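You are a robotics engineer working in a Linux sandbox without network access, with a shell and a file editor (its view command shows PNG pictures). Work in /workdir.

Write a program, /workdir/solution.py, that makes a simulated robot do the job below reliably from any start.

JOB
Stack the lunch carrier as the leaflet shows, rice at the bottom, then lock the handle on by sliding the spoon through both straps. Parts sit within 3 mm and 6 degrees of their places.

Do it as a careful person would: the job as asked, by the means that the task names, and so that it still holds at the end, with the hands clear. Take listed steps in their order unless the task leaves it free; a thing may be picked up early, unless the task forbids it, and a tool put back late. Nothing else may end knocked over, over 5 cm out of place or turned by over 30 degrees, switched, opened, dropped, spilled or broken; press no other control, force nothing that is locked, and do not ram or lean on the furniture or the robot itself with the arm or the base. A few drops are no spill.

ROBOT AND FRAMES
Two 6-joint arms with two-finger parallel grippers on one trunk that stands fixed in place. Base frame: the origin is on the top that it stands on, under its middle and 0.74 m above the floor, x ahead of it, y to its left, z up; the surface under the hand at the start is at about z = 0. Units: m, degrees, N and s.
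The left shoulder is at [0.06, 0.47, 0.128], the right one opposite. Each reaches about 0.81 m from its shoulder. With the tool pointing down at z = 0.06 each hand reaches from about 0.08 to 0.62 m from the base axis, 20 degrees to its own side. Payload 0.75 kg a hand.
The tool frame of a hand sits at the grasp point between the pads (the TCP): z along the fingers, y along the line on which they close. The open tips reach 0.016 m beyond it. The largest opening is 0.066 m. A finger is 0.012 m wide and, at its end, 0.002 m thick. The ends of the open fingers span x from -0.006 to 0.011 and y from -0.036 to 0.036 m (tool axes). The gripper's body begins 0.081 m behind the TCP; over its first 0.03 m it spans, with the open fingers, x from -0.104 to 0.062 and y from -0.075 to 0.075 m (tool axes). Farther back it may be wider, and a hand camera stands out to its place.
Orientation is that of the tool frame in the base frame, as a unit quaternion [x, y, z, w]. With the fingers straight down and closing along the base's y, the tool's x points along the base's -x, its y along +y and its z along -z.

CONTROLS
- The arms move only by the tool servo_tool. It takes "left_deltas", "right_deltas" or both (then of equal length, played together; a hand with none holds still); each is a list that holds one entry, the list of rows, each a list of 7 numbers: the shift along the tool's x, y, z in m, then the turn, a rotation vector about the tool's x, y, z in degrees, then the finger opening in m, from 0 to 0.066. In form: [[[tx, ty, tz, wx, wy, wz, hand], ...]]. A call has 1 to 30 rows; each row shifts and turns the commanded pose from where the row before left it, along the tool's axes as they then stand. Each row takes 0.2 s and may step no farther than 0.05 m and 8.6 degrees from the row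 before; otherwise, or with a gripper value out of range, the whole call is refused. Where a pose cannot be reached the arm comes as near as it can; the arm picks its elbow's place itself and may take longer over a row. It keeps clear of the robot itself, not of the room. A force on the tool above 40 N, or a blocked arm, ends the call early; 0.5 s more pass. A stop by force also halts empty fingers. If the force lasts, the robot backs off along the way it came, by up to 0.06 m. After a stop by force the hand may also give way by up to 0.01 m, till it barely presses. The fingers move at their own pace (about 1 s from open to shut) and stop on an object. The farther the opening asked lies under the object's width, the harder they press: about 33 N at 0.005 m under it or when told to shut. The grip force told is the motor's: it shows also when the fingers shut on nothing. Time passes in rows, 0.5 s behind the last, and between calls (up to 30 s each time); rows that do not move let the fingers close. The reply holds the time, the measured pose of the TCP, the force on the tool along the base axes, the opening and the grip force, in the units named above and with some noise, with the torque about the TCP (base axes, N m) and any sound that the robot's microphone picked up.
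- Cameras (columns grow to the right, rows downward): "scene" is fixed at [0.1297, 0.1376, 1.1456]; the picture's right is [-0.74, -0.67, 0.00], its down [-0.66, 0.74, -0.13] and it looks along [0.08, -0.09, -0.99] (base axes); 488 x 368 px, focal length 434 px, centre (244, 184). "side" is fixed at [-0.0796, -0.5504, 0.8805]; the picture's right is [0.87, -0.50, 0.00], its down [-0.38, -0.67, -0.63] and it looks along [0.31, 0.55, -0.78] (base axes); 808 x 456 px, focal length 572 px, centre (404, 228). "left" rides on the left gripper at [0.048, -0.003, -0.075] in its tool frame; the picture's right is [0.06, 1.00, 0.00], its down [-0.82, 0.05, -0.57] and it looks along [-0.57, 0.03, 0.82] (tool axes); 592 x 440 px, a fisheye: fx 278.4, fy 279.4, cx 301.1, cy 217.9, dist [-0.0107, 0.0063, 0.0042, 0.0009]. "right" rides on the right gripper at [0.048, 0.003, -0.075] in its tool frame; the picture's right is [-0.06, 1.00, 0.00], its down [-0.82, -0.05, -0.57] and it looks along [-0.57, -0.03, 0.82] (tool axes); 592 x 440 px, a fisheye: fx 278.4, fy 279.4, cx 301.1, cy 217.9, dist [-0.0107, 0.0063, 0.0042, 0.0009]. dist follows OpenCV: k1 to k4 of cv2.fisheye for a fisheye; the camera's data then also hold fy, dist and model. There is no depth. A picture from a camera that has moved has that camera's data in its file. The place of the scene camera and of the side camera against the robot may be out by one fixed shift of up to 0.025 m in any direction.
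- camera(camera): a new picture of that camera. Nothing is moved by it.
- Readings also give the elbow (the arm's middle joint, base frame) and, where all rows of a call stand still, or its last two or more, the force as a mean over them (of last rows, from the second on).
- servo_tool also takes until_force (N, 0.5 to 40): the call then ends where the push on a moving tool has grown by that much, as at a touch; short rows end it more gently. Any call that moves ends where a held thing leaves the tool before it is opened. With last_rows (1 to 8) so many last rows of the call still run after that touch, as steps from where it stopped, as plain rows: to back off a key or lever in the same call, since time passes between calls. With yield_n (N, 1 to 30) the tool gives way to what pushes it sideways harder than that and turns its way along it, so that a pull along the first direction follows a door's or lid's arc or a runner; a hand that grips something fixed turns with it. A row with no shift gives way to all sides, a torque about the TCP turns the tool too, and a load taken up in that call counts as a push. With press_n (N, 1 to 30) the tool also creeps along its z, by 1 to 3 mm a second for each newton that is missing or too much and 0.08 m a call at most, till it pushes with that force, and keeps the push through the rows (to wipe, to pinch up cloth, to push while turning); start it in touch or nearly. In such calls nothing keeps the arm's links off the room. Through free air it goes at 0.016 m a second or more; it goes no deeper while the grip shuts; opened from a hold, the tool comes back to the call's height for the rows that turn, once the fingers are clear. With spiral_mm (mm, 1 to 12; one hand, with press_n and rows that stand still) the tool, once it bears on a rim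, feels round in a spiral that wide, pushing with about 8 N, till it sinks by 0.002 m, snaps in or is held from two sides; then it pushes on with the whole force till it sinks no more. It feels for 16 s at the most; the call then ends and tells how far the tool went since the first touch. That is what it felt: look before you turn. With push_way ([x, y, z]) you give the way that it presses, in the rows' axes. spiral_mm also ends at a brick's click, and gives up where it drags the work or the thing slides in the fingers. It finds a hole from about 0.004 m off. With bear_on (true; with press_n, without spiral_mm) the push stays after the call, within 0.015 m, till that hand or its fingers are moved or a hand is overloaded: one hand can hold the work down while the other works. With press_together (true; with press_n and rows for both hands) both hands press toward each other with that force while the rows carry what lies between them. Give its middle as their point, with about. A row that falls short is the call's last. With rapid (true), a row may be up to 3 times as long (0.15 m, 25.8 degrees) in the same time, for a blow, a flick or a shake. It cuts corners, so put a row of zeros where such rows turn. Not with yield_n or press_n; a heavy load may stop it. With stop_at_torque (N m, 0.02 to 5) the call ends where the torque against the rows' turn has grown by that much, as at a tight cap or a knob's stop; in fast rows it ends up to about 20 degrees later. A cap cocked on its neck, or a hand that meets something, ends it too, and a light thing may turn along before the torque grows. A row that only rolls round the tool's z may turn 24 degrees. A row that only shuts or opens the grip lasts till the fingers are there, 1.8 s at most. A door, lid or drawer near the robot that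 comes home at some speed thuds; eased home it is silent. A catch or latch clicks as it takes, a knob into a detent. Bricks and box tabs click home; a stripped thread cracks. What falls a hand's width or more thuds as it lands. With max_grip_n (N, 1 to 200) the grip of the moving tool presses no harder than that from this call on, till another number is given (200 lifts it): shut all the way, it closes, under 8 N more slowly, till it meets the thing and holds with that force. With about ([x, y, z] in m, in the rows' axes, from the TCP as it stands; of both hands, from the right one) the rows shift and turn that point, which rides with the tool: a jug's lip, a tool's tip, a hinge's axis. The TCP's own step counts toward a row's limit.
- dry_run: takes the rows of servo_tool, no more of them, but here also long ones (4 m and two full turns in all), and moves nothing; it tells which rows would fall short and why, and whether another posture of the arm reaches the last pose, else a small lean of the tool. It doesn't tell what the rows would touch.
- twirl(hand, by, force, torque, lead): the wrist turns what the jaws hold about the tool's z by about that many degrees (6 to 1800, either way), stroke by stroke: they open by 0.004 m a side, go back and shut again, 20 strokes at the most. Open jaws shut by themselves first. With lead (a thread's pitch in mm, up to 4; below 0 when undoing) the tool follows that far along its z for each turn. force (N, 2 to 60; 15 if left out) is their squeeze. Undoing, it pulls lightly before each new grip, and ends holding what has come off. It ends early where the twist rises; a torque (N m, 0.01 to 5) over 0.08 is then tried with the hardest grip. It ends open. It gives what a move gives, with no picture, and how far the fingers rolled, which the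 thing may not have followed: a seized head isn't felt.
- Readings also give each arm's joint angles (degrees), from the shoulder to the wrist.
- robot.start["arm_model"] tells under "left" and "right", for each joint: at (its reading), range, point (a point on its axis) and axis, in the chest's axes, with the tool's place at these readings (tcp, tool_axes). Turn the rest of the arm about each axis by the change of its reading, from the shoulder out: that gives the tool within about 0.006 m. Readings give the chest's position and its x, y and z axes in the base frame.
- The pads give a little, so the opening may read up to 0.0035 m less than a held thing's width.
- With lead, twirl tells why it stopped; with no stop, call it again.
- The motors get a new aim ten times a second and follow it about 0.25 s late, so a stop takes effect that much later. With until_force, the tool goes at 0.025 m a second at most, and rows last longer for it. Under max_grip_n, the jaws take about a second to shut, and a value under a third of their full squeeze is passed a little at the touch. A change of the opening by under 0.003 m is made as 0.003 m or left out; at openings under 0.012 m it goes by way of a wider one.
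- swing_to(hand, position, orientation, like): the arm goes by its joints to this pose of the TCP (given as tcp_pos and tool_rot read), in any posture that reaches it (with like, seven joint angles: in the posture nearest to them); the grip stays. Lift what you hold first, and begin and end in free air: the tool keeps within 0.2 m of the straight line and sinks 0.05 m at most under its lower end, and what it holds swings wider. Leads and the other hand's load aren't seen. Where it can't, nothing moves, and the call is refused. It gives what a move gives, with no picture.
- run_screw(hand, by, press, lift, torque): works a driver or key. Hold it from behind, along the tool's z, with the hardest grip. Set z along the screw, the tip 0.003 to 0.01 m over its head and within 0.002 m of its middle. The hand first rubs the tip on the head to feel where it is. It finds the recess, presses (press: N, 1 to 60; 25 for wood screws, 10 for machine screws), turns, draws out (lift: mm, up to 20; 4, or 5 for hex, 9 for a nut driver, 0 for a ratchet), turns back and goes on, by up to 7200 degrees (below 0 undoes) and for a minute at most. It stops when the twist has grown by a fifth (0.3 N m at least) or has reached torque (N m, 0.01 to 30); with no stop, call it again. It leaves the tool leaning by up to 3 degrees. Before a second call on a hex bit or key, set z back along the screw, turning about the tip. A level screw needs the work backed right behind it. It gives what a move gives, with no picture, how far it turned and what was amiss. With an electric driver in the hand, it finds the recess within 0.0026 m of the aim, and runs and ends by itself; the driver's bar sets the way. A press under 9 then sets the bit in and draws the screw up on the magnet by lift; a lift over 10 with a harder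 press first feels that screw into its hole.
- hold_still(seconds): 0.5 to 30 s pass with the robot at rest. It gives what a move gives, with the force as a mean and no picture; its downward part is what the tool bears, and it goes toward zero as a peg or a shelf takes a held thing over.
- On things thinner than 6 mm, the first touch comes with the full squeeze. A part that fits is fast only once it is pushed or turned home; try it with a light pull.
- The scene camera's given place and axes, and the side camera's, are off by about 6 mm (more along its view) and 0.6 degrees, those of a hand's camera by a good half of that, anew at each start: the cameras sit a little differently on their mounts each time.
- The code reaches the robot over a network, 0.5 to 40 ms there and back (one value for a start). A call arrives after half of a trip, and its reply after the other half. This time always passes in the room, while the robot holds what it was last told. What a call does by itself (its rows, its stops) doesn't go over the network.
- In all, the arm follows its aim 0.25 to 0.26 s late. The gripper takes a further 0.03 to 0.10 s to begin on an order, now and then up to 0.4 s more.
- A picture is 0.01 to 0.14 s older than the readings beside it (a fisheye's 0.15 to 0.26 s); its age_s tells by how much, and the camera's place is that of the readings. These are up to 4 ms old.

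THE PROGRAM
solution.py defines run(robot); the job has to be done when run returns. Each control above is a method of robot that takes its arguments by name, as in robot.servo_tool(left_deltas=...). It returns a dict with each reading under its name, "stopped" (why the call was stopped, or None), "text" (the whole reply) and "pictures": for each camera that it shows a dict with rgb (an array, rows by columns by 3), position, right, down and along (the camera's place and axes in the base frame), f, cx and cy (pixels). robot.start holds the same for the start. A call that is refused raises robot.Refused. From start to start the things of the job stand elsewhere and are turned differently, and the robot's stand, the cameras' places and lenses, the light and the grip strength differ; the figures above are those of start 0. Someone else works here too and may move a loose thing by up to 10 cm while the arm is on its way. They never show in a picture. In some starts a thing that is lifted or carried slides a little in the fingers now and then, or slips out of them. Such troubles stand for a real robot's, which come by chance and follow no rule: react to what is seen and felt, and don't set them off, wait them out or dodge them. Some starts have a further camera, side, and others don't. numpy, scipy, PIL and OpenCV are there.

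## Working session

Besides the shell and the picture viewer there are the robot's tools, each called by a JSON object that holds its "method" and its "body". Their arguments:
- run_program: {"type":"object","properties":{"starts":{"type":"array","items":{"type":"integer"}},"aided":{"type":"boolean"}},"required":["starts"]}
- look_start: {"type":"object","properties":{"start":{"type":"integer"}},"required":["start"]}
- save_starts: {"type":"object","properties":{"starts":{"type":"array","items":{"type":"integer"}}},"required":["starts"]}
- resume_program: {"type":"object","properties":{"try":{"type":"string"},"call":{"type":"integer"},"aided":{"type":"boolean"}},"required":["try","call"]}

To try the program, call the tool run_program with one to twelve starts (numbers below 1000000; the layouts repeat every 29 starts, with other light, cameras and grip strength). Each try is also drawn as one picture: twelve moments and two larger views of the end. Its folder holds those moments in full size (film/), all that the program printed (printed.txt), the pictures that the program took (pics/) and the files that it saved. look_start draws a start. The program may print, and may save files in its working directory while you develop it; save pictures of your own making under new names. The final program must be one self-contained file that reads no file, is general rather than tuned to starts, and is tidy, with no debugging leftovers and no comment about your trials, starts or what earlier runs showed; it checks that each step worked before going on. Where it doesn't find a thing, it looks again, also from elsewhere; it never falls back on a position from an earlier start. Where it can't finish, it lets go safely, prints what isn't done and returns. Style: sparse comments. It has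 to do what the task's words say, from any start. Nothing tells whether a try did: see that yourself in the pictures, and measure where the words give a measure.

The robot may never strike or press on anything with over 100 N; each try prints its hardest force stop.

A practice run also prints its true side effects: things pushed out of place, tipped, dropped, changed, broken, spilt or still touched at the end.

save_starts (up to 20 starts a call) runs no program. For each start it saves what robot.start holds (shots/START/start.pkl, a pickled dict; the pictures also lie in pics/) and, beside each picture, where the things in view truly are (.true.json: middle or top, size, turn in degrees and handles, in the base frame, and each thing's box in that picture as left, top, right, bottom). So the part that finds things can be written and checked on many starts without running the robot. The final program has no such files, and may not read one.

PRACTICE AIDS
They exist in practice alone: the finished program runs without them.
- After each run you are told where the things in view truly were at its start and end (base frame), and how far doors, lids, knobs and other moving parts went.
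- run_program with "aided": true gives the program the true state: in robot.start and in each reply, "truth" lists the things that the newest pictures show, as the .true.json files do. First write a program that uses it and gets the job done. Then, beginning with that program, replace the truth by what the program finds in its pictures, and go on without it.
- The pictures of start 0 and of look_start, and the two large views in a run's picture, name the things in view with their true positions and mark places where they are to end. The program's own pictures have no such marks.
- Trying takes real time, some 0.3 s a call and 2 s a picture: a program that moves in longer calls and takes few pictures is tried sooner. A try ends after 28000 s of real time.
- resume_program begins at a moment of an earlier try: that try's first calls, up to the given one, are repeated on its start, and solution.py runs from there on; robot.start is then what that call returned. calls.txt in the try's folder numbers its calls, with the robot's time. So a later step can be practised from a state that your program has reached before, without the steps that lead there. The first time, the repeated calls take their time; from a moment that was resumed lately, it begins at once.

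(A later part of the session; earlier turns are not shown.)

```bash
cd /workdir && ls && wc -l src/*
```

```text
build.py
dev.py
exp
mont.py
pics
runs
shots
show.py
solution.py
src
start0
t1.py
t10.py
t11.py
t12.py
t13.py
t2.py
t3.py
t4.py
t5.py
t6.py
t7.py
t8.py
t9.py
tab.py
v
   89 src/a_geom.py
  157 src/b_shapes.py
  247 src/c_vision.py
   56 src/d_belief.py
  187 src/e_arm.py
  134 src/f_world.py
  132 src/g_survey.py
 1002 total
```

```bash
cd /workdir && cat src/a_geom.py src/b_shapes.py
```

```text
from functools import cached_property

import cv2
import numpy as np
from scipy.linalg import block_diag, eigh
from scipy.optimize import linear_sum_assignment
from scipy.spatial import ConvexHull
from scipy.spatial.transform import Rotation

DEG = np.pi / 180
EX, EY, EZ = np.eye(3)


def unit(v):
    return v / (np.linalg.norm(v, axis=-1, keepdims=True) + 1e-12)


def spin(v):
    return Rotation.from_rotvec(v).as_matrix()


def rotvec(R):
    return Rotation.from_matrix(R).as_rotvec()


def pose(p=(0, 0, 0), R=None):
    T = np.eye(4)
    T[:3, 3] = p
    if R is not None:
        T[:3, :3] = R
    return T


def turned(axis, degrees):
    return pose(R=spin(axis * degrees * DEG))


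def flat(x, y, z, yaw=0.0):
    return pose((x, y, z)) @ turned(EZ, yaw)


def inv(T):
    return pose(-T[:3, :3].T @ T[:3, 3], T[:3, :3].T)


def carry(T, points):
    return np.asarray(points, float) @ T[:3, :3].T + T[:3, 3]


def nudged(T, d):
    """T shifted by d[:3] and turned about its own origin by d[3:], both in the outer axes."""
    return pose(T[:3, 3] + d[:3], spin(d[3:]) @ T[:3, :3])


def gap(T, base):
    """The nudge that takes base to T."""
    return np.r_[T[:3, 3] - base[:3, 3], rotvec(T[:3, :3] @ base[:3, :3].T)]


def lever(arm):
    """Turns a nudge about one point into the same nudge about a point that lies arm away."""
    L = np.eye(6)
    L[:3, 3:] = np.cross(arm, np.eye(3))
    return L


def yaw_of(T):
    return np.arctan2(T[1, 0] - T[0, 1], T[0, 0] + T[1, 1]) / DEG


def tilt_of(T):
    return np.arccos(np.clip(T[2, 2], -1, 1)) / DEG


def wrap(degrees, period=360.0):
    return (degrees + period / 2) % period - period / 2


def heading(degrees):
    return np.array([np.cos(degrees * DEG), np.sin(degrees * DEG), 0.0])


def bearing(v):
    return np.arctan2(v[1], v[0]) / DEG


def spread(shift_mm, turn_deg):
    """Standard deviations of a nudge."""
    return np.r_[np.ones(3) * shift_mm * 1e-3, np.ones(3) * turn_deg * DEG]


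class Piece:
    """A convex solid, with the edges that a camera can see on it."""

    def __init__(self, points, weight=1.0, part=0):
        self.points, self.weight, self.part = np.asarray(points, float), weight, part
        hull = ConvexHull(self.points)
        self.planes = np.unique(hull.equations.round(6), axis=0)
        ends, faces = [], []
        for i, (corners, others) in enumerate(zip(hull.simplices, hull.neighbors)):
            for k, j in enumerate(others):
                if j > i and hull.equations[i, :3] @ hull.equations[j, :3] < 0.99999:
                    ends.append(self.points[np.delete(corners, k)])
                    faces.append(hull.equations[[i, j]])
        self.ends, self.faces = np.array(ends), np.array(faces)
        self.sharp = (self.faces[:, 0, :3] * self.faces[:, 1, :3]).sum(1) < 0.8

    def edges(self, eye):
        front = self.faces[..., :3] @ eye + self.faces[..., 3] > 0
        return self.ends[(front[:, 0] != front[:, 1]) | (front[:, 0] & self.sharp)]

    def hides(self, points, eye, grow):
        here = points @ self.planes[:, :3].T + self.planes[:, 3] - grow
        rate = self.planes[:, :3] @ eye + self.planes[:, 3] - grow - here
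        t = -here / np.where(np.abs(rate) < 1e-12, 1e-12, rate)
        enter = np.where(rate <= -1e-12, t, 0).max(1).clip(0)
        leave = np.where(rate > -1e-12, t, 1).min(1).clip(None, 1)
        return enter < leave

    def distance(self, points):
        return (points @ self.planes[:, :3].T + self.planes[:, 3]).max(-1)


class Shape:
    """Convex pieces, and lines drawn on them as (corners, outward normal, weight, part).

    level is the height of the outline that is searched for from above, period its symmetry in degrees.
    """

    def __init__(self, pieces, marks=(), level=0.0, period=180):
        self.pieces, self.marks = pieces, marks
        self.level, self.period = level, period
        self.parts = 1 + max(p.part for p in pieces)
        points = np.vstack([p.points for p in pieces])
        self.middle = (points.min(0) + points.max(0)) / 2
        self.radius = np.linalg.norm(points - self.middle, axis=1).max()

    @cached_property
    def balls(self):
        """Small balls (x, y, z, radius) strewn evenly over the edges."""
        ends = np.vstack([p.ends for p in self.pieces])
        points = np.linspace(ends[:, 0], ends[:, 1], 12).reshape(-1, 3)
        away, chosen = np.linalg.norm(points - self.middle, axis=1) + 1, []
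        while away.max() > 0.016:
            chosen.append(points[away.argmax()])
            away = np.minimum(away, np.linalg.norm(points - chosen[-1], axis=1))
        return np.c_[chosen, np.full(len(chosen), 0.003)]

    def outline(self, eye, step):
        """Rows of (point, tangent, weight, part) on the edges seen from eye, about step radians apart."""
        groups = [(p.edges(eye), p.weight, p.part, p) for p in self.pieces if p.weight > 0]
        groups += [(np.stack([c, np.roll(c, -1, 0)], 1), w, part, None) for c, n, w, part in self.marks if (eye - c[0]) @ n > 0]
        rows = [np.zeros((0, 8))]
        for ends, weight, part, own in groups:
            span = ends[:, 1] - ends[:, 0]
            seen = np.linalg.norm(unit(ends[:, 1] - eye) - unit(ends[:, 0] - eye), axis=1) / step
            count = np.ceil(seen).astype(int)
            k = np.repeat(np.arange(len(ends)), count)
            along = (np.arange(len(k)) - np.repeat(np.cumsum(count) - count, count) + 0.5) / count[k]
            points = ends[k, 0] + span[k] * along[:, None]
            free = np.ones(len(k), bool)
            for other in self.pieces:
                if other is not own:
                    free &= ~other.hides(points, eye, 1e-4 if own else -2e-4)
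            rows.append(np.c_[points, unit(span[k]), weight * seen[k] / count[k], np.full(len(k), part)][free])
        return np.vstack(rows)

    def hides(self, points, eye, grow):
        return np.any([p.hides(points, eye, grow) for p in self.pieces], axis=0)

    def distance(self, points):
        return np.min([p.distance(points) for p in self.pieces], axis=0)


def circle(r, z, n=64):
    a = np.arange(n) * 2 * np.pi / n
    return np.c_[r * np.cos(a), r * np.sin(a), np.full(n, z)]


def lathe(*rings, n=64):
    return np.vstack([circle(r, z, n) for r, z in rings])


def block(xs, ys, zs):
    return np.array([(x, y, z) for x in xs for y in ys for z in zs])


def rectangle(xs, ys, zs):
    return block(xs, ys, zs)[[0, 1, 3, 2]]


def mm(points):
    return np.asarray(points, float) / 1000


def pot_shape():
    return Shape([Piece(mm(lathe((54, 5.5), (54, 45)))), Piece(mm(lathe((49, 0), (50.5, 5.5))), 0.3)],
                 [(mm(circle(51.5, 45)), EZ, 1.0, 0)], level=0.045, period=0)


def tier_shape():
    pot = pot_shape()
    lug = np.vstack([block((50, 64.2), (14.5, 17.7), (29.5, 40)), block((50, 64.2), [17.7], [26])])
    lugs = [Piece(mm(lug * (sx, sy, 1)), 2.0, 1) for sx in (-1, 1) for sy in (-1, 1)]
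    return Shape(pot.pieces + lugs, pot.marks, level=0.045)


def frame_shape():
    pieces, marks = [Piece(mm(lathe((55.5, 0), (55.5, 8.5))))], [(mm(circle(50.5, 8.5)), EZ, 0.5, 0)]
    for part, side in ((1, -1), (2, 1)):
        xs = (side * 58.1, side * 60.5)
        tongue = np.vstack([block(xs, (-11, 11), (229, 243)), block(xs, (-7, 7), [248])])
        pieces += [Piece(mm(block(xs, (-13, 13), (0, 229))), 1.0, part), Piece(mm(tongue), 1.5, part)]
        for x, out in zip(xs, (-side, side)):
            marks.append((mm(rectangle([x], (-6.6, 6.6), (231.3, 237.5))), out * EX, 1.5, part))
    return Shape(pieces, marks, level=0.008)


def lid_shape():
    cover, knob = lathe((55.2, 5.7), (55.2, 6.1), (12, 9)), lathe((10.2, 9), (10.7, 22), n=32)
    return Shape([Piece(mm(cover)), Piece(mm(knob), 1.0, 1)], level=0.006, period=0)


def handle_shape():
    plate = np.vstack([block((-72, 72), (-17, 17), (3, 3.3)), block((-69, 69), (-20, 20), (3, 3.3))])
    bar = lathe((7, -27.4), (7, 27.4), n=24)[:, [0, 2, 1]] + (0, 0, 50)
    slots = [(mm(rectangle((x - 2.7, x + 2.7), (-11.7, 11.7), [3.3])), EZ, 1.5, 0) for x in (-59.4, 59.4)]
    return Shape([Piece(mm(plate)), Piece(mm(bar), 1.0, 1)], slots, level=0.003)


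def spoon_shape():
    stem = block((-85, 62), (-5.1, 5.1), (2.7, 3))
    tip = np.vstack([block((-95.2, -85), (-5.1, 5.1), (2.7, 3)), block([-100.8], (-2.2, 2.2), (2.7, 3))])
    bowl = lathe((0.5, -4), (1, 3.2), n=32) * (21.5, 14.2, 1) + (78.3, 0, 0)
    return Shape([Piece(mm(stem)), Piece(mm(bowl), 1.5, 1), Piece(mm(tip), 3.0, 2)], level=0.003, period=360)


def finger_shape(opening):
    wedge = np.vstack([block((-0.7, 9), (0, 2), [15]), [(18.8, 7.1, -38.4), (19.9, 24.8, -38), (-25.4, 6.9, -54), (-20, 24, -54)]])
    root = np.vstack([block([26.5], (6.7, 25.6), [-44.5]), block([29], (6.7, 25.6), [-56]), block((-27, 23), (7, 25.6), (-50, -76))])
    return Shape([Piece(mm(part * (1, side, 1)) + side * EY * opening / 2, weight)
                  for side in (-1, 1) for part, weight in ((wedge, 1.0), (root, 0.0))])


POT, TIER, FRAME, LID, HANDLE, SPOON = pot_shape(), tier_shape(), frame_shape(), lid_shape(), handle_shape(), spoon_shape()
BOARD = Shape([Piece(mm(block((-155, 155), (-135, 135), (0, 8))))], level=0.008)
```

```bash
cd /workdir && cat src/c_vision.py src/d_belief.py
```

```text
def edge_maps(image, clear):
    """For each of 12 directions, how plainly an edge of that direction runs through each pixel."""
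    gx, gy = (cv2.Sobel(image, cv2.CV_32F, *d, scale=0.125) for d in ((1, 0), (0, 1)))
    xx, xy, yy = (cv2.GaussianBlur((a * b).sum(2), (0, 0), 0.5) for a, b in ((gx, gx), (gx, gy), (gy, gy)))
    maps = []
    for a in np.arange(12) * np.pi / 12:
        across = xx * float(np.cos(a) ** 2) + xy * float(np.sin(2 * a)) + yy * float(np.sin(a) ** 2)
        maps.append(across / (across + 6 * (xx + yy - across) + 120) * clear)
    return (255 * np.array(maps)).astype(np.uint8)


def widened(maps, reach):
    disc = cv2.getStructuringElement(cv2.MORPH_ELLIPSE, (2 * reach + 1,) * 2)
    return np.array([cv2.GaussianBlur(cv2.dilate(m, disc), (0, 0), 0.6 * reach) for m in maps])


def direction_bins(way):
    return np.rint(np.arctan2(way[..., 0], -way[..., 1]) * 12 / np.pi).astype(int) % 12


class View:
    """One fisheye picture with its pose T, the pixels that are clear and the things that stand in its way."""

    def __init__(self, picture):
        axes = np.array([picture['right'], picture['down'], picture['along']]).T
        self.T = pose(picture['position'], Rotation.from_matrix(axes).as_matrix())
        self.f = np.array([picture['f'], picture['fy']], float)
        self.c = np.array([picture['cx'], picture['cy']], float) - 0.5
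        self.k = [*np.array(picture['dist'], float)[::-1], 1.0]
        self.image = cv2.GaussianBlur(np.asarray(picture['rgb'], np.float32)[..., :3], (0, 0), 0.6)
        h, w = self.image.shape[:2]
        self.clear = np.zeros((h, w), np.uint8)
        self.clear[2:-2, 2:-2] = 1
        y, x = np.ogrid[:h, :w]
        self.clear[np.hypot(x - self.c[0], y - self.c[1]) > 1.03 * self.f[0]] = 0
        self.screens, self.balls = [], np.zeros((0, 4))
        self.maps = {}

    def lens(self, X):
        """Pixels of points in the camera's axes."""
        r = np.hypot(X[..., 0], X[..., 1]) + 1e-12
        t = np.minimum(np.arctan2(r, X[..., 2]), 1.5)
        return X[..., :2] * (t * np.polyval(self.k, t * t) / r)[..., None] * self.f + self.c

    def pixels(self, points):
        return self.lens(carry(inv(self.T), points))

    def index(self, uv):
        h, w = self.clear.shape
        return np.rint(uv[..., 1]).clip(0, h - 1).astype(int), np.rint(uv[..., 0]).clip(0, w - 1).astype(int)

    def sample(self, uv):
        uv = uv.astype(np.float32)
        return cv2.remap(self.image, uv[..., 0], uv[..., 1], cv2.INTER_LINEAR, borderMode=cv2.BORDER_REPLICATE)

    def silhouette(self, shape, T, grow):
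        mask = np.zeros_like(self.clear)
        for piece in shape.pieces:
            points = np.linspace(piece.ends[:, 0], piece.ends[:, 1], 8).reshape(-1, 3)
            X = carry(inv(self.T) @ T, points)
            X = X[X[:, 2] > 0]
            if len(X) > 2:
                cv2.fillConvexPoly(mask, cv2.convexHull(np.rint(self.lens(X)).astype(np.int32)), 1)
        return cv2.dilate(mask, np.ones((2 * grow + 1,) * 2, np.uint8)) > 0

    def shows(self, points):
        eye = self.T[:3, 3]
        free = self.clear[self.index(self.pixels(points))] > 0
        free &= ~behind(points, eye, self.balls)
        for shape, T in self.screens:
            near = free & behind(points, eye, np.r_[carry(T, shape.middle), shape.radius][None])
            if near.any():
                free[near] = ~shape.hides(carry(inv(T), points[near]), carry(inv(T), eye), -3e-4)
        return free

    def outline(self, shape, T, step=4.0):
        """The shape's unhidden edge points, about step pixels apart, in its own frame."""
        rows = shape.outline(carry(inv(T), self.T[:3, 3]), step / self.f[0])
        return rows[self.shows(carry(T, rows[:, :3]))]

    def scores(self, outline, poses, reach):
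        """The mean edge response within reach pixels of an outline, for many poses at once."""
        if not self.maps:
            self.maps[0] = edge_maps(self.image, self.clear)
        if reach not in self.maps:
            self.maps[reach] = widened(self.maps[0], reach)
        points, tangents, weights = outline[:, :3], outline[:, 3:6], outline[:, 6]
        seen = inv(self.T) @ poses
        X = points @ seen[:, :3, :3].transpose(0, 2, 1) + seen[:, None, :3, 3]
        uv = self.lens(X)
        way = self.lens(X + 1e-3 * tangents @ seen[:, :3, :3].transpose(0, 2, 1)) - uv
        return self.maps[reach][(direction_bins(way), *self.index(uv))] @ weights / (255 * weights.sum())

    def motion(self, outline, T):
        """An outline's pixels, its directions there, and how fast a nudge of T moves it across itself."""
        arm, R = outline[:, :3] @ T[:3, :3].T, self.T[:3, :3]
        X = (arm + T[:3, 3] - self.T[:3, 3]) @ R
        uv = self.lens(X)
        slope = np.stack([self.lens(X + 1e-5 * row) - uv for row in R], -1) / 1e-5
        way = unit(np.einsum('nij,nj->ni', slope, outline[:, 3:6] @ T[:3, :3].T))
        push = np.einsum('ni,nij->nj', way[:, ::-1] * (1, -1), slope)
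        return uv, way, np.c_[push, np.cross(arm, push)]

    def match(self, uv, way, width):
        """How far across each outline point the nearest edge lies, and how far to trust that."""
        s = np.arange(-np.ceil(2.5 * width + 2), np.ceil(2.5 * width + 2) + 0.1, 0.5)
        line = uv[:, None] + (way[:, ::-1] * (1, -1))[:, None] * s[:, None]
        before, middle, after = (self.sample(line + way[:, None] * k) for k in (-1.3, 0, 1.3))
        profile = (before + middle + after) / 3
        edge = np.linalg.norm(profile[:, 2:] - profile[:, :-2], axis=2)
        skew = np.linalg.norm(after - before, axis=2)[:, 2:-2] / 2.6
        a, b, c = edge[:, :-2], edge[:, 1:-1], edge[:, 2:]
        peak = (b > a) & (b >= c)
        at = s[2:-2] + 0.25 * (a - c) / np.minimum(a + c - 2 * b, -1e-6) * peak
        vote = b * b / (b * b + 6 * skew * skew + 120) * peak * np.exp(-0.5 * (at / width) ** 2)
        best = vote.argmax(1)[:, None]
        return np.take_along_axis(at, best, 1)[:, 0], vote.max(1) ** 2 / (vote.sum(1) + 1e-6)


def behind(points, eye, balls):
    """Which points have one of the balls (x, y, z, radius) between them and the eye."""
    rays, centres = points - eye, balls[:, :3] - eye
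    length = (rays * rays).sum(1)[:, None]
    along = rays @ centres.T
    t = (along / length).clip(0, 1)
    return ((centres * centres).sum(1) - 2 * t * along + t * t * length < balls[:, 3] ** 2).any(1)


class Fit:
    """A pose drawn onto a picture's edges, with its information and the share of its outline that was found."""

    def __init__(self, view, shape, T, prior, stiffness, widths, outline=None):
        self.information, self.share, self.extent = np.zeros((6, 6)), 0.0, 0.0
        self.found, self.shown = np.zeros((2, shape.parts))
        outline = view.outline(shape, T) if outline is None else outline
        if len(outline) >= 8:
            for width in widths:
                uv, way, J = view.motion(outline, T)
                offset, trust = view.match(uv, way, width)
                weight = outline[:, 6] * trust / (1.5 * width) ** 2
                self.information = J.T @ (J * weight[:, None])
                pull = J.T @ (weight * offset) - stiffness @ gap(T, prior)
                T = nudged(T, np.linalg.solve(self.information + stiffness, pull))
            self.found, self.shown = (np.bincount(outline[:, 7].astype(int), outline[:, 6] * w, shape.parts) for w in (trust, 1))
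            self.extent = self.shown.sum()
            self.share = self.found.sum() / self.extent
            self.centre = carry(T, np.average(outline[:, :3], 0, outline[:, 6]))
        self.T, self.shift = T, gap(T, prior)
        self.surprise = self.shift @ stiffness @ self.shift
        self.value = self.share - 0.003 * self.surprise


def scatter(T, steps):
    poses = np.tile(T, (len(steps), 1, 1))
    poses[:, :3, :3] = spin(steps[:, 3:]) @ T[:3, :3]
    poses[:, :3, 3] += steps[:, :3]
    return poses


def locate(view, shape, guess, covariance):
    """The best fit among the poses that a guess and its covariance allow."""
    rng = np.random.default_rng(0)
    stiffness = np.linalg.inv(covariance)
    outline = view.outline(shape, guess)
    if len(outline) < 8:
        return Fit(view, shape, guess, guess, stiffness, (), outline)
    J = view.motion(outline, guess)[2]
    squares, basis = eigh(J.T @ J / len(J), stiffness)
    travel = np.sqrt(squares.clip(1e-6))
    starts = [guess]
    if travel.max() > 1.2:
        coarse = rng.permutation(outline)[:130]
        reaches = (4, 2, 2, 1) if travel.max() > 5 else (2, 1)
        count = int(np.clip(20 * np.prod(np.maximum(1, 3 * travel / reaches[0])), 100, 4000))
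        steps = rng.normal(size=(count, 6)) * 1.2 * (travel > 0.5)
        for reach in reaches:
            value = view.scores(coarse, scatter(guess, steps @ basis.T), reach) - 0.003 * (steps ** 2).sum(1)
            best, rest = [], steps[np.argsort(-value)]
            while len(rest) and len(best) < 14:
                best.append(rest[0])
                rest = rest[np.linalg.norm((rest - rest[0]) * travel, axis=1) > reach]
            jitter = rng.normal(size=(len(best), 40, 6)) * np.minimum(0.6, 0.5 * reach / travel)
            jitter[:, 0] = 0
            steps = (np.array(best)[:, None] + jitter).reshape(-1, 6)
        starts += [nudged(guess, basis @ b) for b in best[:5]]
    fit = max((Fit(view, shape, T, guess, stiffness, (1.5, 1.5, 1.2, 1, 1, 0.8), outline) for T in starts), key=lambda f: f.value)
    return Fit(view, shape, fit.T, guess, stiffness, (1, 0.8, 0.8, 0.8))


def sweep(views, shape, rest, count):
    """Likely poses of a shape that lies flat at height rest, anywhere on the table that the views leave open."""
    cell, pad = 0.002, 110
    xs, ys = np.arange(0.02, 0.64, cell), np.arange(-0.56, 0.72, cell)
    grid = np.stack([*np.meshgrid(xs, ys), np.full((len(ys), len(xs)), rest + shape.level)], -1)
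    maps, clear = np.zeros((12, len(ys), len(xs)), np.float32), np.zeros((len(ys), len(xs)), np.float32)
    for view in views:
        uv, steep = view.pixels(grid), -unit(grid - view.T[:3, 3])[..., 2]
        weight = (view.open[view.index(uv)] * (steep > 0.5) * steep ** 2).astype(np.float32)
        maps += widened(edge_maps(view.sample(uv), weight), 1)
        clear += weight
    if not clear.any():
        return []
    rows, columns = (np.flatnonzero(clear.any(axis)) for axis in (1, 0))
    window = np.s_[rows[0]:rows[-1] + 1, columns[0]:columns[-1] + 1]
    maps = np.pad((maps / 255 / np.maximum(clear, 0.25))[(slice(None), *window)], ((0, 0), (pad, pad), (pad, pad)))
    grid, clear = grid[window], np.pad(clear[window] > 0, pad)
    h, w = grid.shape[:2]

    edges = shape.outline(EZ * 10, 2e-4)
    edges = edges[(np.abs(edges[:, 2] - shape.level) < 0.004) & (np.abs(edges[:, 5]) < 0.5)]
    edges = edges[np.searchsorted(np.cumsum(edges[:, 6]), (np.arange(90) + 0.5) / 90 * edges[:, 6].sum())]
    round_ = np.ptp(np.hypot(edges[:, 0], edges[:, 1])) < 0.01
    best, best_yaw = np.zeros((h, w), np.float32), np.zeros((h, w))
    for yaw in [0] if round_ else np.arange(0, shape.period, 0.2 / shape.radius):
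        R = turned(EZ, yaw)
        total, seen = np.zeros((h, w), np.float32), np.zeros((h, w), np.uint8)
        for (j, i), k in zip(np.rint(carry(R, edges[:, :3])[:, :2] / cell).astype(int) + pad, direction_bins(carry(R, edges[:, 3:6]))):
            total += maps[k, i:i + h, j:j + w]
            seen += clear[i:i + h, j:j + w]
        total /= np.maximum(seen, np.float32(0.75 * len(edges)))
        best_yaw[total > best] = yaw
        best = np.maximum(best, total)

    found = []
    while len(found) < count and best.max() > 0.2:
        i, j = np.unravel_index(best.argmax(), best.shape)
        best[max(0, i - 8):i + 9, max(0, j - 8):j + 9] = 0
        T = flat(*grid[i, j, :2], rest, best_yaw[i, j])
        found.append(best_turn(views, shape, T) if round_ and shape.period else T)
    return found


def best_turn(views, shape, T):
    """T, turned about its axis to where the lugs or straps are seen."""
    poses = [T @ turned(EZ, yaw) for yaw in range(0, 180, 3)]
    sticking_out = Shape([p for p in shape.pieces if p.part > 0])
    found, shown = np.zeros((2, len(poses)))
    for view in views:
        for i, P in enumerate(poses if view.shows(carry(T, shape.balls[:, :3])).mean() > 0.2 else []):
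            outline = view.outline(sticking_out, P, 5.0)
            outline = outline[~shape.pieces[0].hides(outline[:, :3], carry(inv(P), view.T[:3, 3]), 0.001)]
            if len(outline):
                found[i] += view.scores(outline, P[None], 1)[0] * outline[:, 6].sum()
                shown[i] += outline[:, 6].sum()
    return poses[int(np.argmax(found / (shown + 12)))]


class Belief:
    """One Kalman filter over the arms' errors, the cameras' mounts and the poses of all things."""

    def __init__(self):
        self.P = np.zeros((0, 0))
        self.members = []

    def join(self, member, sigma):
        self.P = block_diag(self.P, np.diag(sigma ** 2))
        self.members.append(member)
        return slice(len(self.P) - len(sigma), len(self.P))

    def loosen(self, block, sigma, keep=1.0):
        self.P[block] *= keep
        self.P[:, block] *= keep
        self.P[block, block] += np.diag(sigma ** 2)

    def update(self, H, information, pull):
        gain = self.P @ H.T @ np.linalg.inv(np.eye(6) + information @ H @ self.P @ H.T)
        self.P -= gain @ information @ H @ self.P
        self.P = (self.P + self.P.T) / 2
        step = gain @ pull
        for member in self.members:
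            member.correct(step[member.block])


class Node:
    """A pose that rides on a parent, or stands in the base frame."""

    def __init__(self, belief, parent, local, sigma, shape=None, name=''):
        self.belief, self.parent, self.local, self.shape, self.name = belief, parent, local, shape, name
        self.block = belief.join(self, sigma)

    def pose(self):
        return self.parent.pose() @ self.local if self.parent else self.local

    def slopes(self, point):
        """How the filter's entries nudge this pose, about a point."""
        H = self.parent.slopes(point) if self.parent else np.zeros((6, len(self.belief.P)))
        R = self.parent.pose()[:3, :3] if self.parent else np.eye(3)
        H[:, self.block] = lever(point - self.pose()[:3, 3]) @ block_diag(R, R)
        return H

    def correct(self, step):
        self.local = nudged(self.local, step)

    def put(self, parent, T, sigma):
        self.parent, self.local = parent, inv(parent.pose()) @ T if parent else T
        self.belief.loosen(self.block, sigma, keep=0.0)

    def loosen(self, sigma, about=None):
        """Allows for a nudge that was not seen, about the node's origin or a point in its own frame."""
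        L = np.eye(6) if about is None else lever(-self.local[:3, :3] @ about)
        self.belief.P[self.block, self.block] += L @ np.diag(sigma ** 2) @ L.T
```

```bash
cd /workdir && cat src/e_arm.py src/f_world.py
```

```text
class Trouble(Exception):
    pass


DOWN = pose(R=np.diag([-1.0, 1.0, -1.0]))
FLANGE = pose((0.1997, 0, 0)) @ turned(EY, -90) @ DOWN
UPPER_ARM, FOREARM = np.array([0.06, 0, 0.3]), 0.3
AXES = (2, 1, 1, 0, 1, 0)
LOWEST = np.array([-100, -29, 29, -100, 12, -166]) * DEG
HIGHEST = np.array([100, 66, 165, 100, 122, 166]) * DEG
SAG = np.array([0, 0.75, 0, 0, 0.1, 0]) * DEG
FRICTION = np.array([0.18, 0.55, 0.35, 0.2, 0.25, 0.2]) * DEG
WOBBLE = spread(0.8, 0.3)
OPEN = 0.066


def hinge(axis, angles):
    T = np.tile(np.eye(4), (*np.shape(angles), 1, 1))
    i, j = (axis + 1) % 3, (axis + 2) % 3
    T[..., i, i] = T[..., j, j] = np.cos(angles)
    T[..., j, i], T[..., i, j] = np.sin(angles), -np.sin(angles)
    return T


def links(shoulder, q):
    """The frames of the six joints and of the tool, for one posture or many."""
    before = (pose(shoulder), np.eye(4), pose(UPPER_ARM) @ turned(EY, -90), np.eye(4), pose(EX * FOREARM), np.eye(4))
    T, frames = np.eye(4), []
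    for j, (axis, step) in enumerate(zip(AXES, before)):
        T = T @ step @ hinge(axis, q[..., j])
        frames.append(T)
    return frames + [T @ FLANGE]


def posture(shoulder, T):
    """The joint angles for one tool pose or many; out of reach the arm is taken as stretched."""
    hand = T @ inv(FLANGE)
    x, y, z = np.moveaxis(hand[..., :3, 3] - shoulder, -1, 0)
    a, b, d = np.linalg.norm(UPPER_ARM), FOREARM, np.sqrt(x * x + y * y + z * z)
    bent = np.arctan2(UPPER_ARM[0], UPPER_ARM[2])
    waist = np.arctan2(y, x)
    upper = np.arctan2(np.hypot(x, y), z) - np.arccos(np.clip((a * a + d * d - b * b) / (2 * a * d), -1, 1)) - bent
    elbow = np.pi - np.arccos(np.clip((a * a + b * b - d * d) / (2 * a * b), -1, 1)) + bent
    M = hinge(1, np.pi / 2 - upper - elbow) @ hinge(2, -waist) @ hand
    return np.stack([waist, upper, elbow, np.arctan2(M[..., 1, 0], -M[..., 2, 0]), np.arccos(M[..., 0, 0].clip(-1, 1)),
                     np.arctan2(M[..., 0, 1], M[..., 0, 2])], -1)


def leeway(q):
    """Degrees that the nearest joint has left."""
    return np.minimum(q - LOWEST, HIGHEST - q).min(-1) / DEG


def eased(count):
    return (1 - np.cos(np.pi * np.arange(1, count + 1) / count)) / 2


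def hand_balls(opening):
    """Balls (x, y, z, radius) round the gripper; the first four are its fingers' ends."""
    half = opening * 500
    finger = [(4, half + 1, 10, 6), (2, half + 5, -8, 12), (8, half + 12, -32, 15), (-10, half + 12, -38, 16),
              (10, half + 16, -60, 21), (-10, half + 16, -62, 20), (-3, 53, -96, 26), (-3, 20, -98, 29)]
    body = [(48, 0, -82, 19), (-78, 0, -100, 30), (-45, 0, -122, 30), (0, 0, -135, 36), (0, 0, -170, 36)]
    return mm([(x, side * y, z, r) for x, y, z, r in finger for side in (-1, 1)] + body)


def moved(T, balls):
    centres = balls[:, :3] @ np.swapaxes(T[..., :3, :3], -1, -2) + T[..., None, :3, 3]
    return np.concatenate([centres, np.broadcast_to(balls[:, 3:], (*centres.shape[:-1], 1))], -1)


class Arm:
    """One arm: its readings, its errors as the filter knows them, and its motions in true poses."""

    def __init__(self, world, side):
        self.world, self.side, self.belief = world, side, world.belief
        start = world.robot.start
        self.shoulder = np.add(start['chest position'], start['arm_model'][side]['point'][1])
        self.errors = np.zeros(9)
        self.block = self.belief.join(self, np.r_[np.array([1.5, 0.7, 0.7, 3.5, 0.9, 2.0]) * DEG, 0.003, 0.003, 0.002])
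        self.tool = Node(self.belief, self, np.eye(4), WOBBLE)
        self.q = None
        self.read(start)
        self.command, self.asked = self.reading, self.opening
        self.lag = {1: SAG - FRICTION, -1: SAG + FRICTION}
        self.blank = View(start['pictures'][side])
        self.mount = inv(self.reading) @ self.blank.T
        self.camera = Node(self.belief, self.tool, self.mount, np.r_[0.004, 0.003, 0.005, np.full(3, 0.4 * DEG)])
        self.fingers = Node(self.belief, self.tool, np.eye(4), np.zeros(6), name='fingers')
        self.held = None

    def read(self, reply):
        self.opening, self.squeeze = reply[self.side + '_opening'], reply[self.side + '_finger_force']
        self.stands_at(pose(reply[self.side + '_tcp_pos'], Rotation.from_quat(reply[self.side + '_tool_rot']).as_matrix()))

    def stands_at(self, reading):
        q = posture(self.shoulder, reading)
        if self.q is not None:
            keep = np.exp(-np.linalg.norm(q - self.q) / (50 * DEG))
            self.tool.local = nudged(np.eye(4), keep * gap(self.tool.local, np.eye(4)))
            self.belief.loosen(self.tool.block, WOBBLE * np.sqrt(1 - keep ** 2), keep)
        self.reading, self.q = reading, q
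        self.correct(0)

    def correct(self, step):
        self.errors = self.errors + step
        self.frames = self.true_links(self.q)

    def true_links(self, q):
        return links(self.shoulder + self.errors[6:], q + self.errors[:6])

    def pose(self):
        return self.frames[-1]

    def slopes(self, point):
        H = np.zeros((6, len(self.belief.P)))
        own = H[:, self.block]
        for j, (axis, T) in enumerate(zip(AXES, self.frames)):
            own[:, j] = np.r_[np.cross(T[:3, axis], point - T[:3, 3]), T[:3, axis]]
        own[:3, 6:] = np.eye(3)
        return H

    def joints(self, T):
        return posture(self.shoulder + self.errors[6:], T @ inv(self.tool.local)) - self.errors[:6]

    def balls(self, q, opening=None):
        frames = self.true_links(q)
        forearm = mm([(x, 0, 0, 36) for x in range(0, 301, 50)])
        upper = mm([(0, 0, z, 45) for z in (0, 80, 160, 240)])
        hand = hand_balls(self.opening if opening is None else opening)
        return np.concatenate([moved(frames[-1] @ self.tool.local, hand), moved(frames[2], forearm), moved(frames[1], upper)], -2)

    def servo(self, rows, **options):
        for i in range(0, len(rows), 30):
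            reply = self.world.robot.servo_tool(**{self.side + '_deltas': [rows[i:i + 30]]}, **options)
            for arm in self.world.arms:
                arm.read(reply)
            if reply['stopped']:
                self.command = self.reading
                raise Trouble(f'the {self.side} arm {reply["stopped"]}')

    def play(self, path, free=True, **options):
        """Goes through postures, one a row, with each joint's aim led by as much as it trails."""
        lag = self.q - posture(self.shoulder, self.command)
        way, anchor, rows = np.zeros(6), self.q, []
        for q in path:
            goes = np.abs(q - anchor) > 0.035 * DEG
            way, anchor = np.where(goes, np.sign(q - anchor), way), np.where(goes, q, anchor)
            aim = links(self.shoulder, anchor - np.select([way > 0, way < 0], [self.lag[1], self.lag[-1]], lag))[-1]
            step = inv(self.command) @ aim
            turn = rotvec(step[:3, :3])
            count = int(max(np.linalg.norm(step[:3, 3]) / 0.048, np.linalg.norm(turn) / (8.3 * DEG))) + 1
            for k in range(count):
                shift = spin(-turn * k / count) @ step[:3, 3] / count
                rows.append([*map(float, shift), *map(float, turn / count / DEG), self.asked])
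            self.command = aim
        self.servo(rows + [[0.0] * 6 + [self.asked]], **options)
        if free:
            lag = self.q - posture(self.shoulder, self.command)
            for sign in (1, -1):
                usual = SAG - sign * FRICTION
                self.lag[sign] = np.where(way == sign, lag.clip(usual - 0.9 * DEG, usual + 0.9 * DEG), self.lag[sign])

    def line(self, start, goal, pace):
        d = gap(goal, start)
        count = int(1.6 * max(np.linalg.norm(d[:3]) / pace, np.linalg.norm(d[3:]) / (300 * pace * DEG))) + 2
        return self.joints(scatter(start, eased(count)[:, None] * d))

    def glide(self, goal, pace=0.012, **options):
        """Takes the tool straight to a pose, by pace metres a row at most."""
        path = self.line(self.tool.pose(), goal, pace)
        if leeway(path[-1]) < min(-4, leeway(self.q)):
            raise Trouble(f'a pose is out of the {self.side} arm\'s reach')
        self.play(path, **options)

    def settle(self, goal, within=0.0007, pace=0.012, tries=4):
        for _ in range(tries):
            miss = gap(goal, self.tool.pose())
            if np.linalg.norm(miss[:3]) < within and np.linalg.norm(miss[3:]) < 8 * within:
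                return
            self.glide(goal, pace)

    def grip(self, opening, **options):
        self.asked = float(opening)
        self.servo([[0.0] * 6 + [self.asked]] * 2, **options)


POLE = mm([(0, 0, 25, 58)] + [(-0.45 * z, 0, z, 36) for z in range(70, 500, 45)])
LEAFLET_SIDE = Shape([Piece(mm(np.vstack([block((500, 800), (-210, 370), [0]), block((630, 800), (-210, 370), [270])])))])
FIT_ERROR = np.diag(spread(0.35, 0.25) ** 2)


class World:
    """The arms and the things, with the means to look at them and to move among them."""

    def __init__(self, robot):
        self.robot, self.belief = robot, Belief()
        self.things = []
        self.arms = self.left, self.right = Arm(self, 'left'), Arm(self, 'right')

    def other(self, arm):
        return self.right if arm is self.left else self.left

    def add(self, name, shape, T, sigma):
        self.things.append(Node(self.belief, None, T, sigma, shape, name))
        return self.things[-1]

    def picture(self, arm):
        view = View(self.robot.camera(camera=arm.side)['pictures'][arm.side])
        arm.stands_at(view.T @ inv(arm.mount))
        view.arm, view.reading = arm, arm.reading
        view.balls = self.other(arm).balls(self.other(arm).q)[2:]
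        arm.fingers.shape = finger_shape(arm.opening)
        if arm.asked == OPEN:
            self.see(view, arm.fingers)
        view.T = arm.camera.pose()
        view.clear[view.silhouette(arm.fingers.shape, arm.tool.pose(), 4)] = 0
        view.maps = {}
        return view

    def screen(self, view, thing):
        view.screens = [(t.shape, t.pose()) for t in self.things if t is not thing and t.shape is not BOARD]

    def see(self, view, thing, need=0.3):
        """Fits a thing in the newest picture of a hand and tells the filter. Returns the fit, or None."""
        T, camera = thing.pose(), view.arm.camera
        view.T = camera.pose()
        self.screen(view, thing)
        H = thing.slopes(T[:3, 3]) - camera.slopes(T[:3, 3])
        about = lever(-T[:3, :3] @ thing.shape.middle)
        covariance = H @ self.belief.P @ H.T + about @ FIT_ERROR @ about.T
        fit = locate(view, thing.shape, T, covariance)
        if fit.extent < 25 or fit.share < need:
            return None
        about = lever(T[:3, 3] - fit.centre)
        damp = np.linalg.inv(np.eye(6) + fit.information @ about @ FIT_ERROR @ about.T)
        pull = (fit.information + np.linalg.inv(covariance)) @ fit.shift
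        self.belief.update(H, damp @ fit.information, damp @ pull)
        return fit

    def look(self, arm, *things):
        view = self.picture(arm)
        return [self.see(view, thing) for thing in things]

    def room(self, arm, q, ignore=(), opening=None, tips=True):
        """How near the arm and its load come to anything, for many postures."""
        balls = arm.balls(q, opening)[:, 0 if tips else 4:-4]
        if arm.held:
            load = moved(arm.true_links(q)[-1] @ arm.tool.local @ arm.held.local, arm.held.shape.balls)
            balls = np.concatenate([balls, load], 1)
        points, radii = balls[..., :3], balls[..., 3]
        nearest = points[..., 2] - 0.008
        others = np.vstack([POLE, self.other(arm).balls(self.other(arm).q)])
        nearest = np.minimum(nearest, (np.linalg.norm(points[..., None, :] - others[:, :3], axis=-1) - others[:, 3]).min(-1) - 0.015)
        nearest = np.minimum(nearest, LEAFLET_SIDE.distance(points) + 0.02)
        for thing in self.things:
            if thing is not arm.held and thing not in ignore and thing.shape is not BOARD:
                local = carry(inv(thing.pose()), points)
                near = np.linalg.norm(local - thing.shape.middle, axis=-1) < thing.shape.radius + 0.08
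                if near.any():
                    nearest[near] = np.minimum(nearest[near], thing.shape.distance(local[near]))
        return (nearest - radii).min(1)

    def route(self, arm, goal, pace):
        """The postures of a short free way to a pose, in arcs about the shoulder, or None."""
        rng = np.random.default_rng(0)
        grip = arm.held.local if arm.held else inv(DOWN)
        upright = pose(R=grip[:3, :3])

        def coordinates(T):
            d, level = T[:3, 3] - arm.shoulder * (1, 1, 0), T @ upright
            waist, yaw = np.arctan2(d[1], d[0]), yaw_of(level) * DEG
            swing = rotvec((hinge(2, -waist) @ level @ hinge(2, waist - yaw))[:3, :3])
            return np.r_[waist, np.hypot(d[0], d[1]), d[2], swing, yaw - waist]

        def postures(c):
            T = np.tile(np.eye(4), (len(c), 1, 1))
            T[:, :3, :3], T[:, 0, 3], T[:, 2, 3] = spin(c[:, 3:6]), c[:, 1], c[:, 2]
            return arm.joints(pose(arm.shoulder * (1, 1, 0)) @ hinge(2, c[:, 0]) @ T @ hinge(2, c[:, 6]) @ inv(upright))

        a, b = coordinates(arm.tool.pose()), coordinates(goal)
        roll = arm.joints(goal)[5] - arm.q[5]
        b[6] = a[6] - roll + wrap(b[6] - a[6] + roll, 2 * np.pi)
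        scale = np.array([0.4, 1, 1, 0.2, 0.2, 0.2, 0.16])
        ways = [np.array([a, b])]
        for _ in range(500):
            t = np.sort(rng.uniform(-0.3, 1.3, 2)).clip(0, 1)
            via = a + t[:, None] * (b - a)
            via[:, 0] += rng.normal(0, 0.12, 2) * rng.integers(2)
            via[:, 1] = np.where(rng.random(2) < 0.4, via[:, 1], rng.uniform(0.22, 0.46, 2))
            via[:, 2] = np.where(rng.random(2) < 0.3, via[:, 2], rng.uniform(0.1, 0.36))
            via[:, 6] = a[6] + np.sort(rng.uniform(-0.5, 1.5, 2)).clip(0, 1) * (b[6] - a[6]) if rng.integers(2) else via[:, 6]
            ways.append(np.vstack([a, via, b]))
        marks = [np.r_[0, np.cumsum(np.linalg.norm(np.diff(way, axis=0) * scale, axis=1) + 1e-6)] for way in ways]
        ends = np.array([arm.q, arm.joints(goal)])
        room, spare = self.room(arm, ends) - 0.002, min(0, leeway(ends).min() - 1)
        best, best_lack = None, 0.008
        for i in np.argsort([m[-1] for m in marks]):
            length = marks[i][-1]
            s = np.linspace(0, length, int(length / 0.015) + 3)
            q = postures(np.stack([np.interp(s, marks[i], column) for column in ways[i].T], 1))
            if leeway(q).min() < spare or np.abs(np.diff(q, axis=0)).max() > 25 * DEG:
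                continue
            wanted = np.minimum(0.025, np.minimum(room[0] + 0.2 * s, room[1] + 0.2 * (length - s)))
            lack = (wanted - self.room(arm, q)).max()
            if lack < best_lack:
                best, best_lack = i, lack
            if lack <= 0:
                break
        if best is None:
            return None
        s = marks[best][-1] * eased(int(1.57 * marks[best][-1] / pace) + 2)
        return postures(np.stack([np.interp(s, marks[best], column) for column in ways[best].T], 1))

    def travel(self, arm, goal):
        path = self.route(arm, goal, 0.025 if arm.held else 0.04)
        if path is None:
            raise Trouble(f'the {arm.side} arm has no free way')
        arm.play(path)
```

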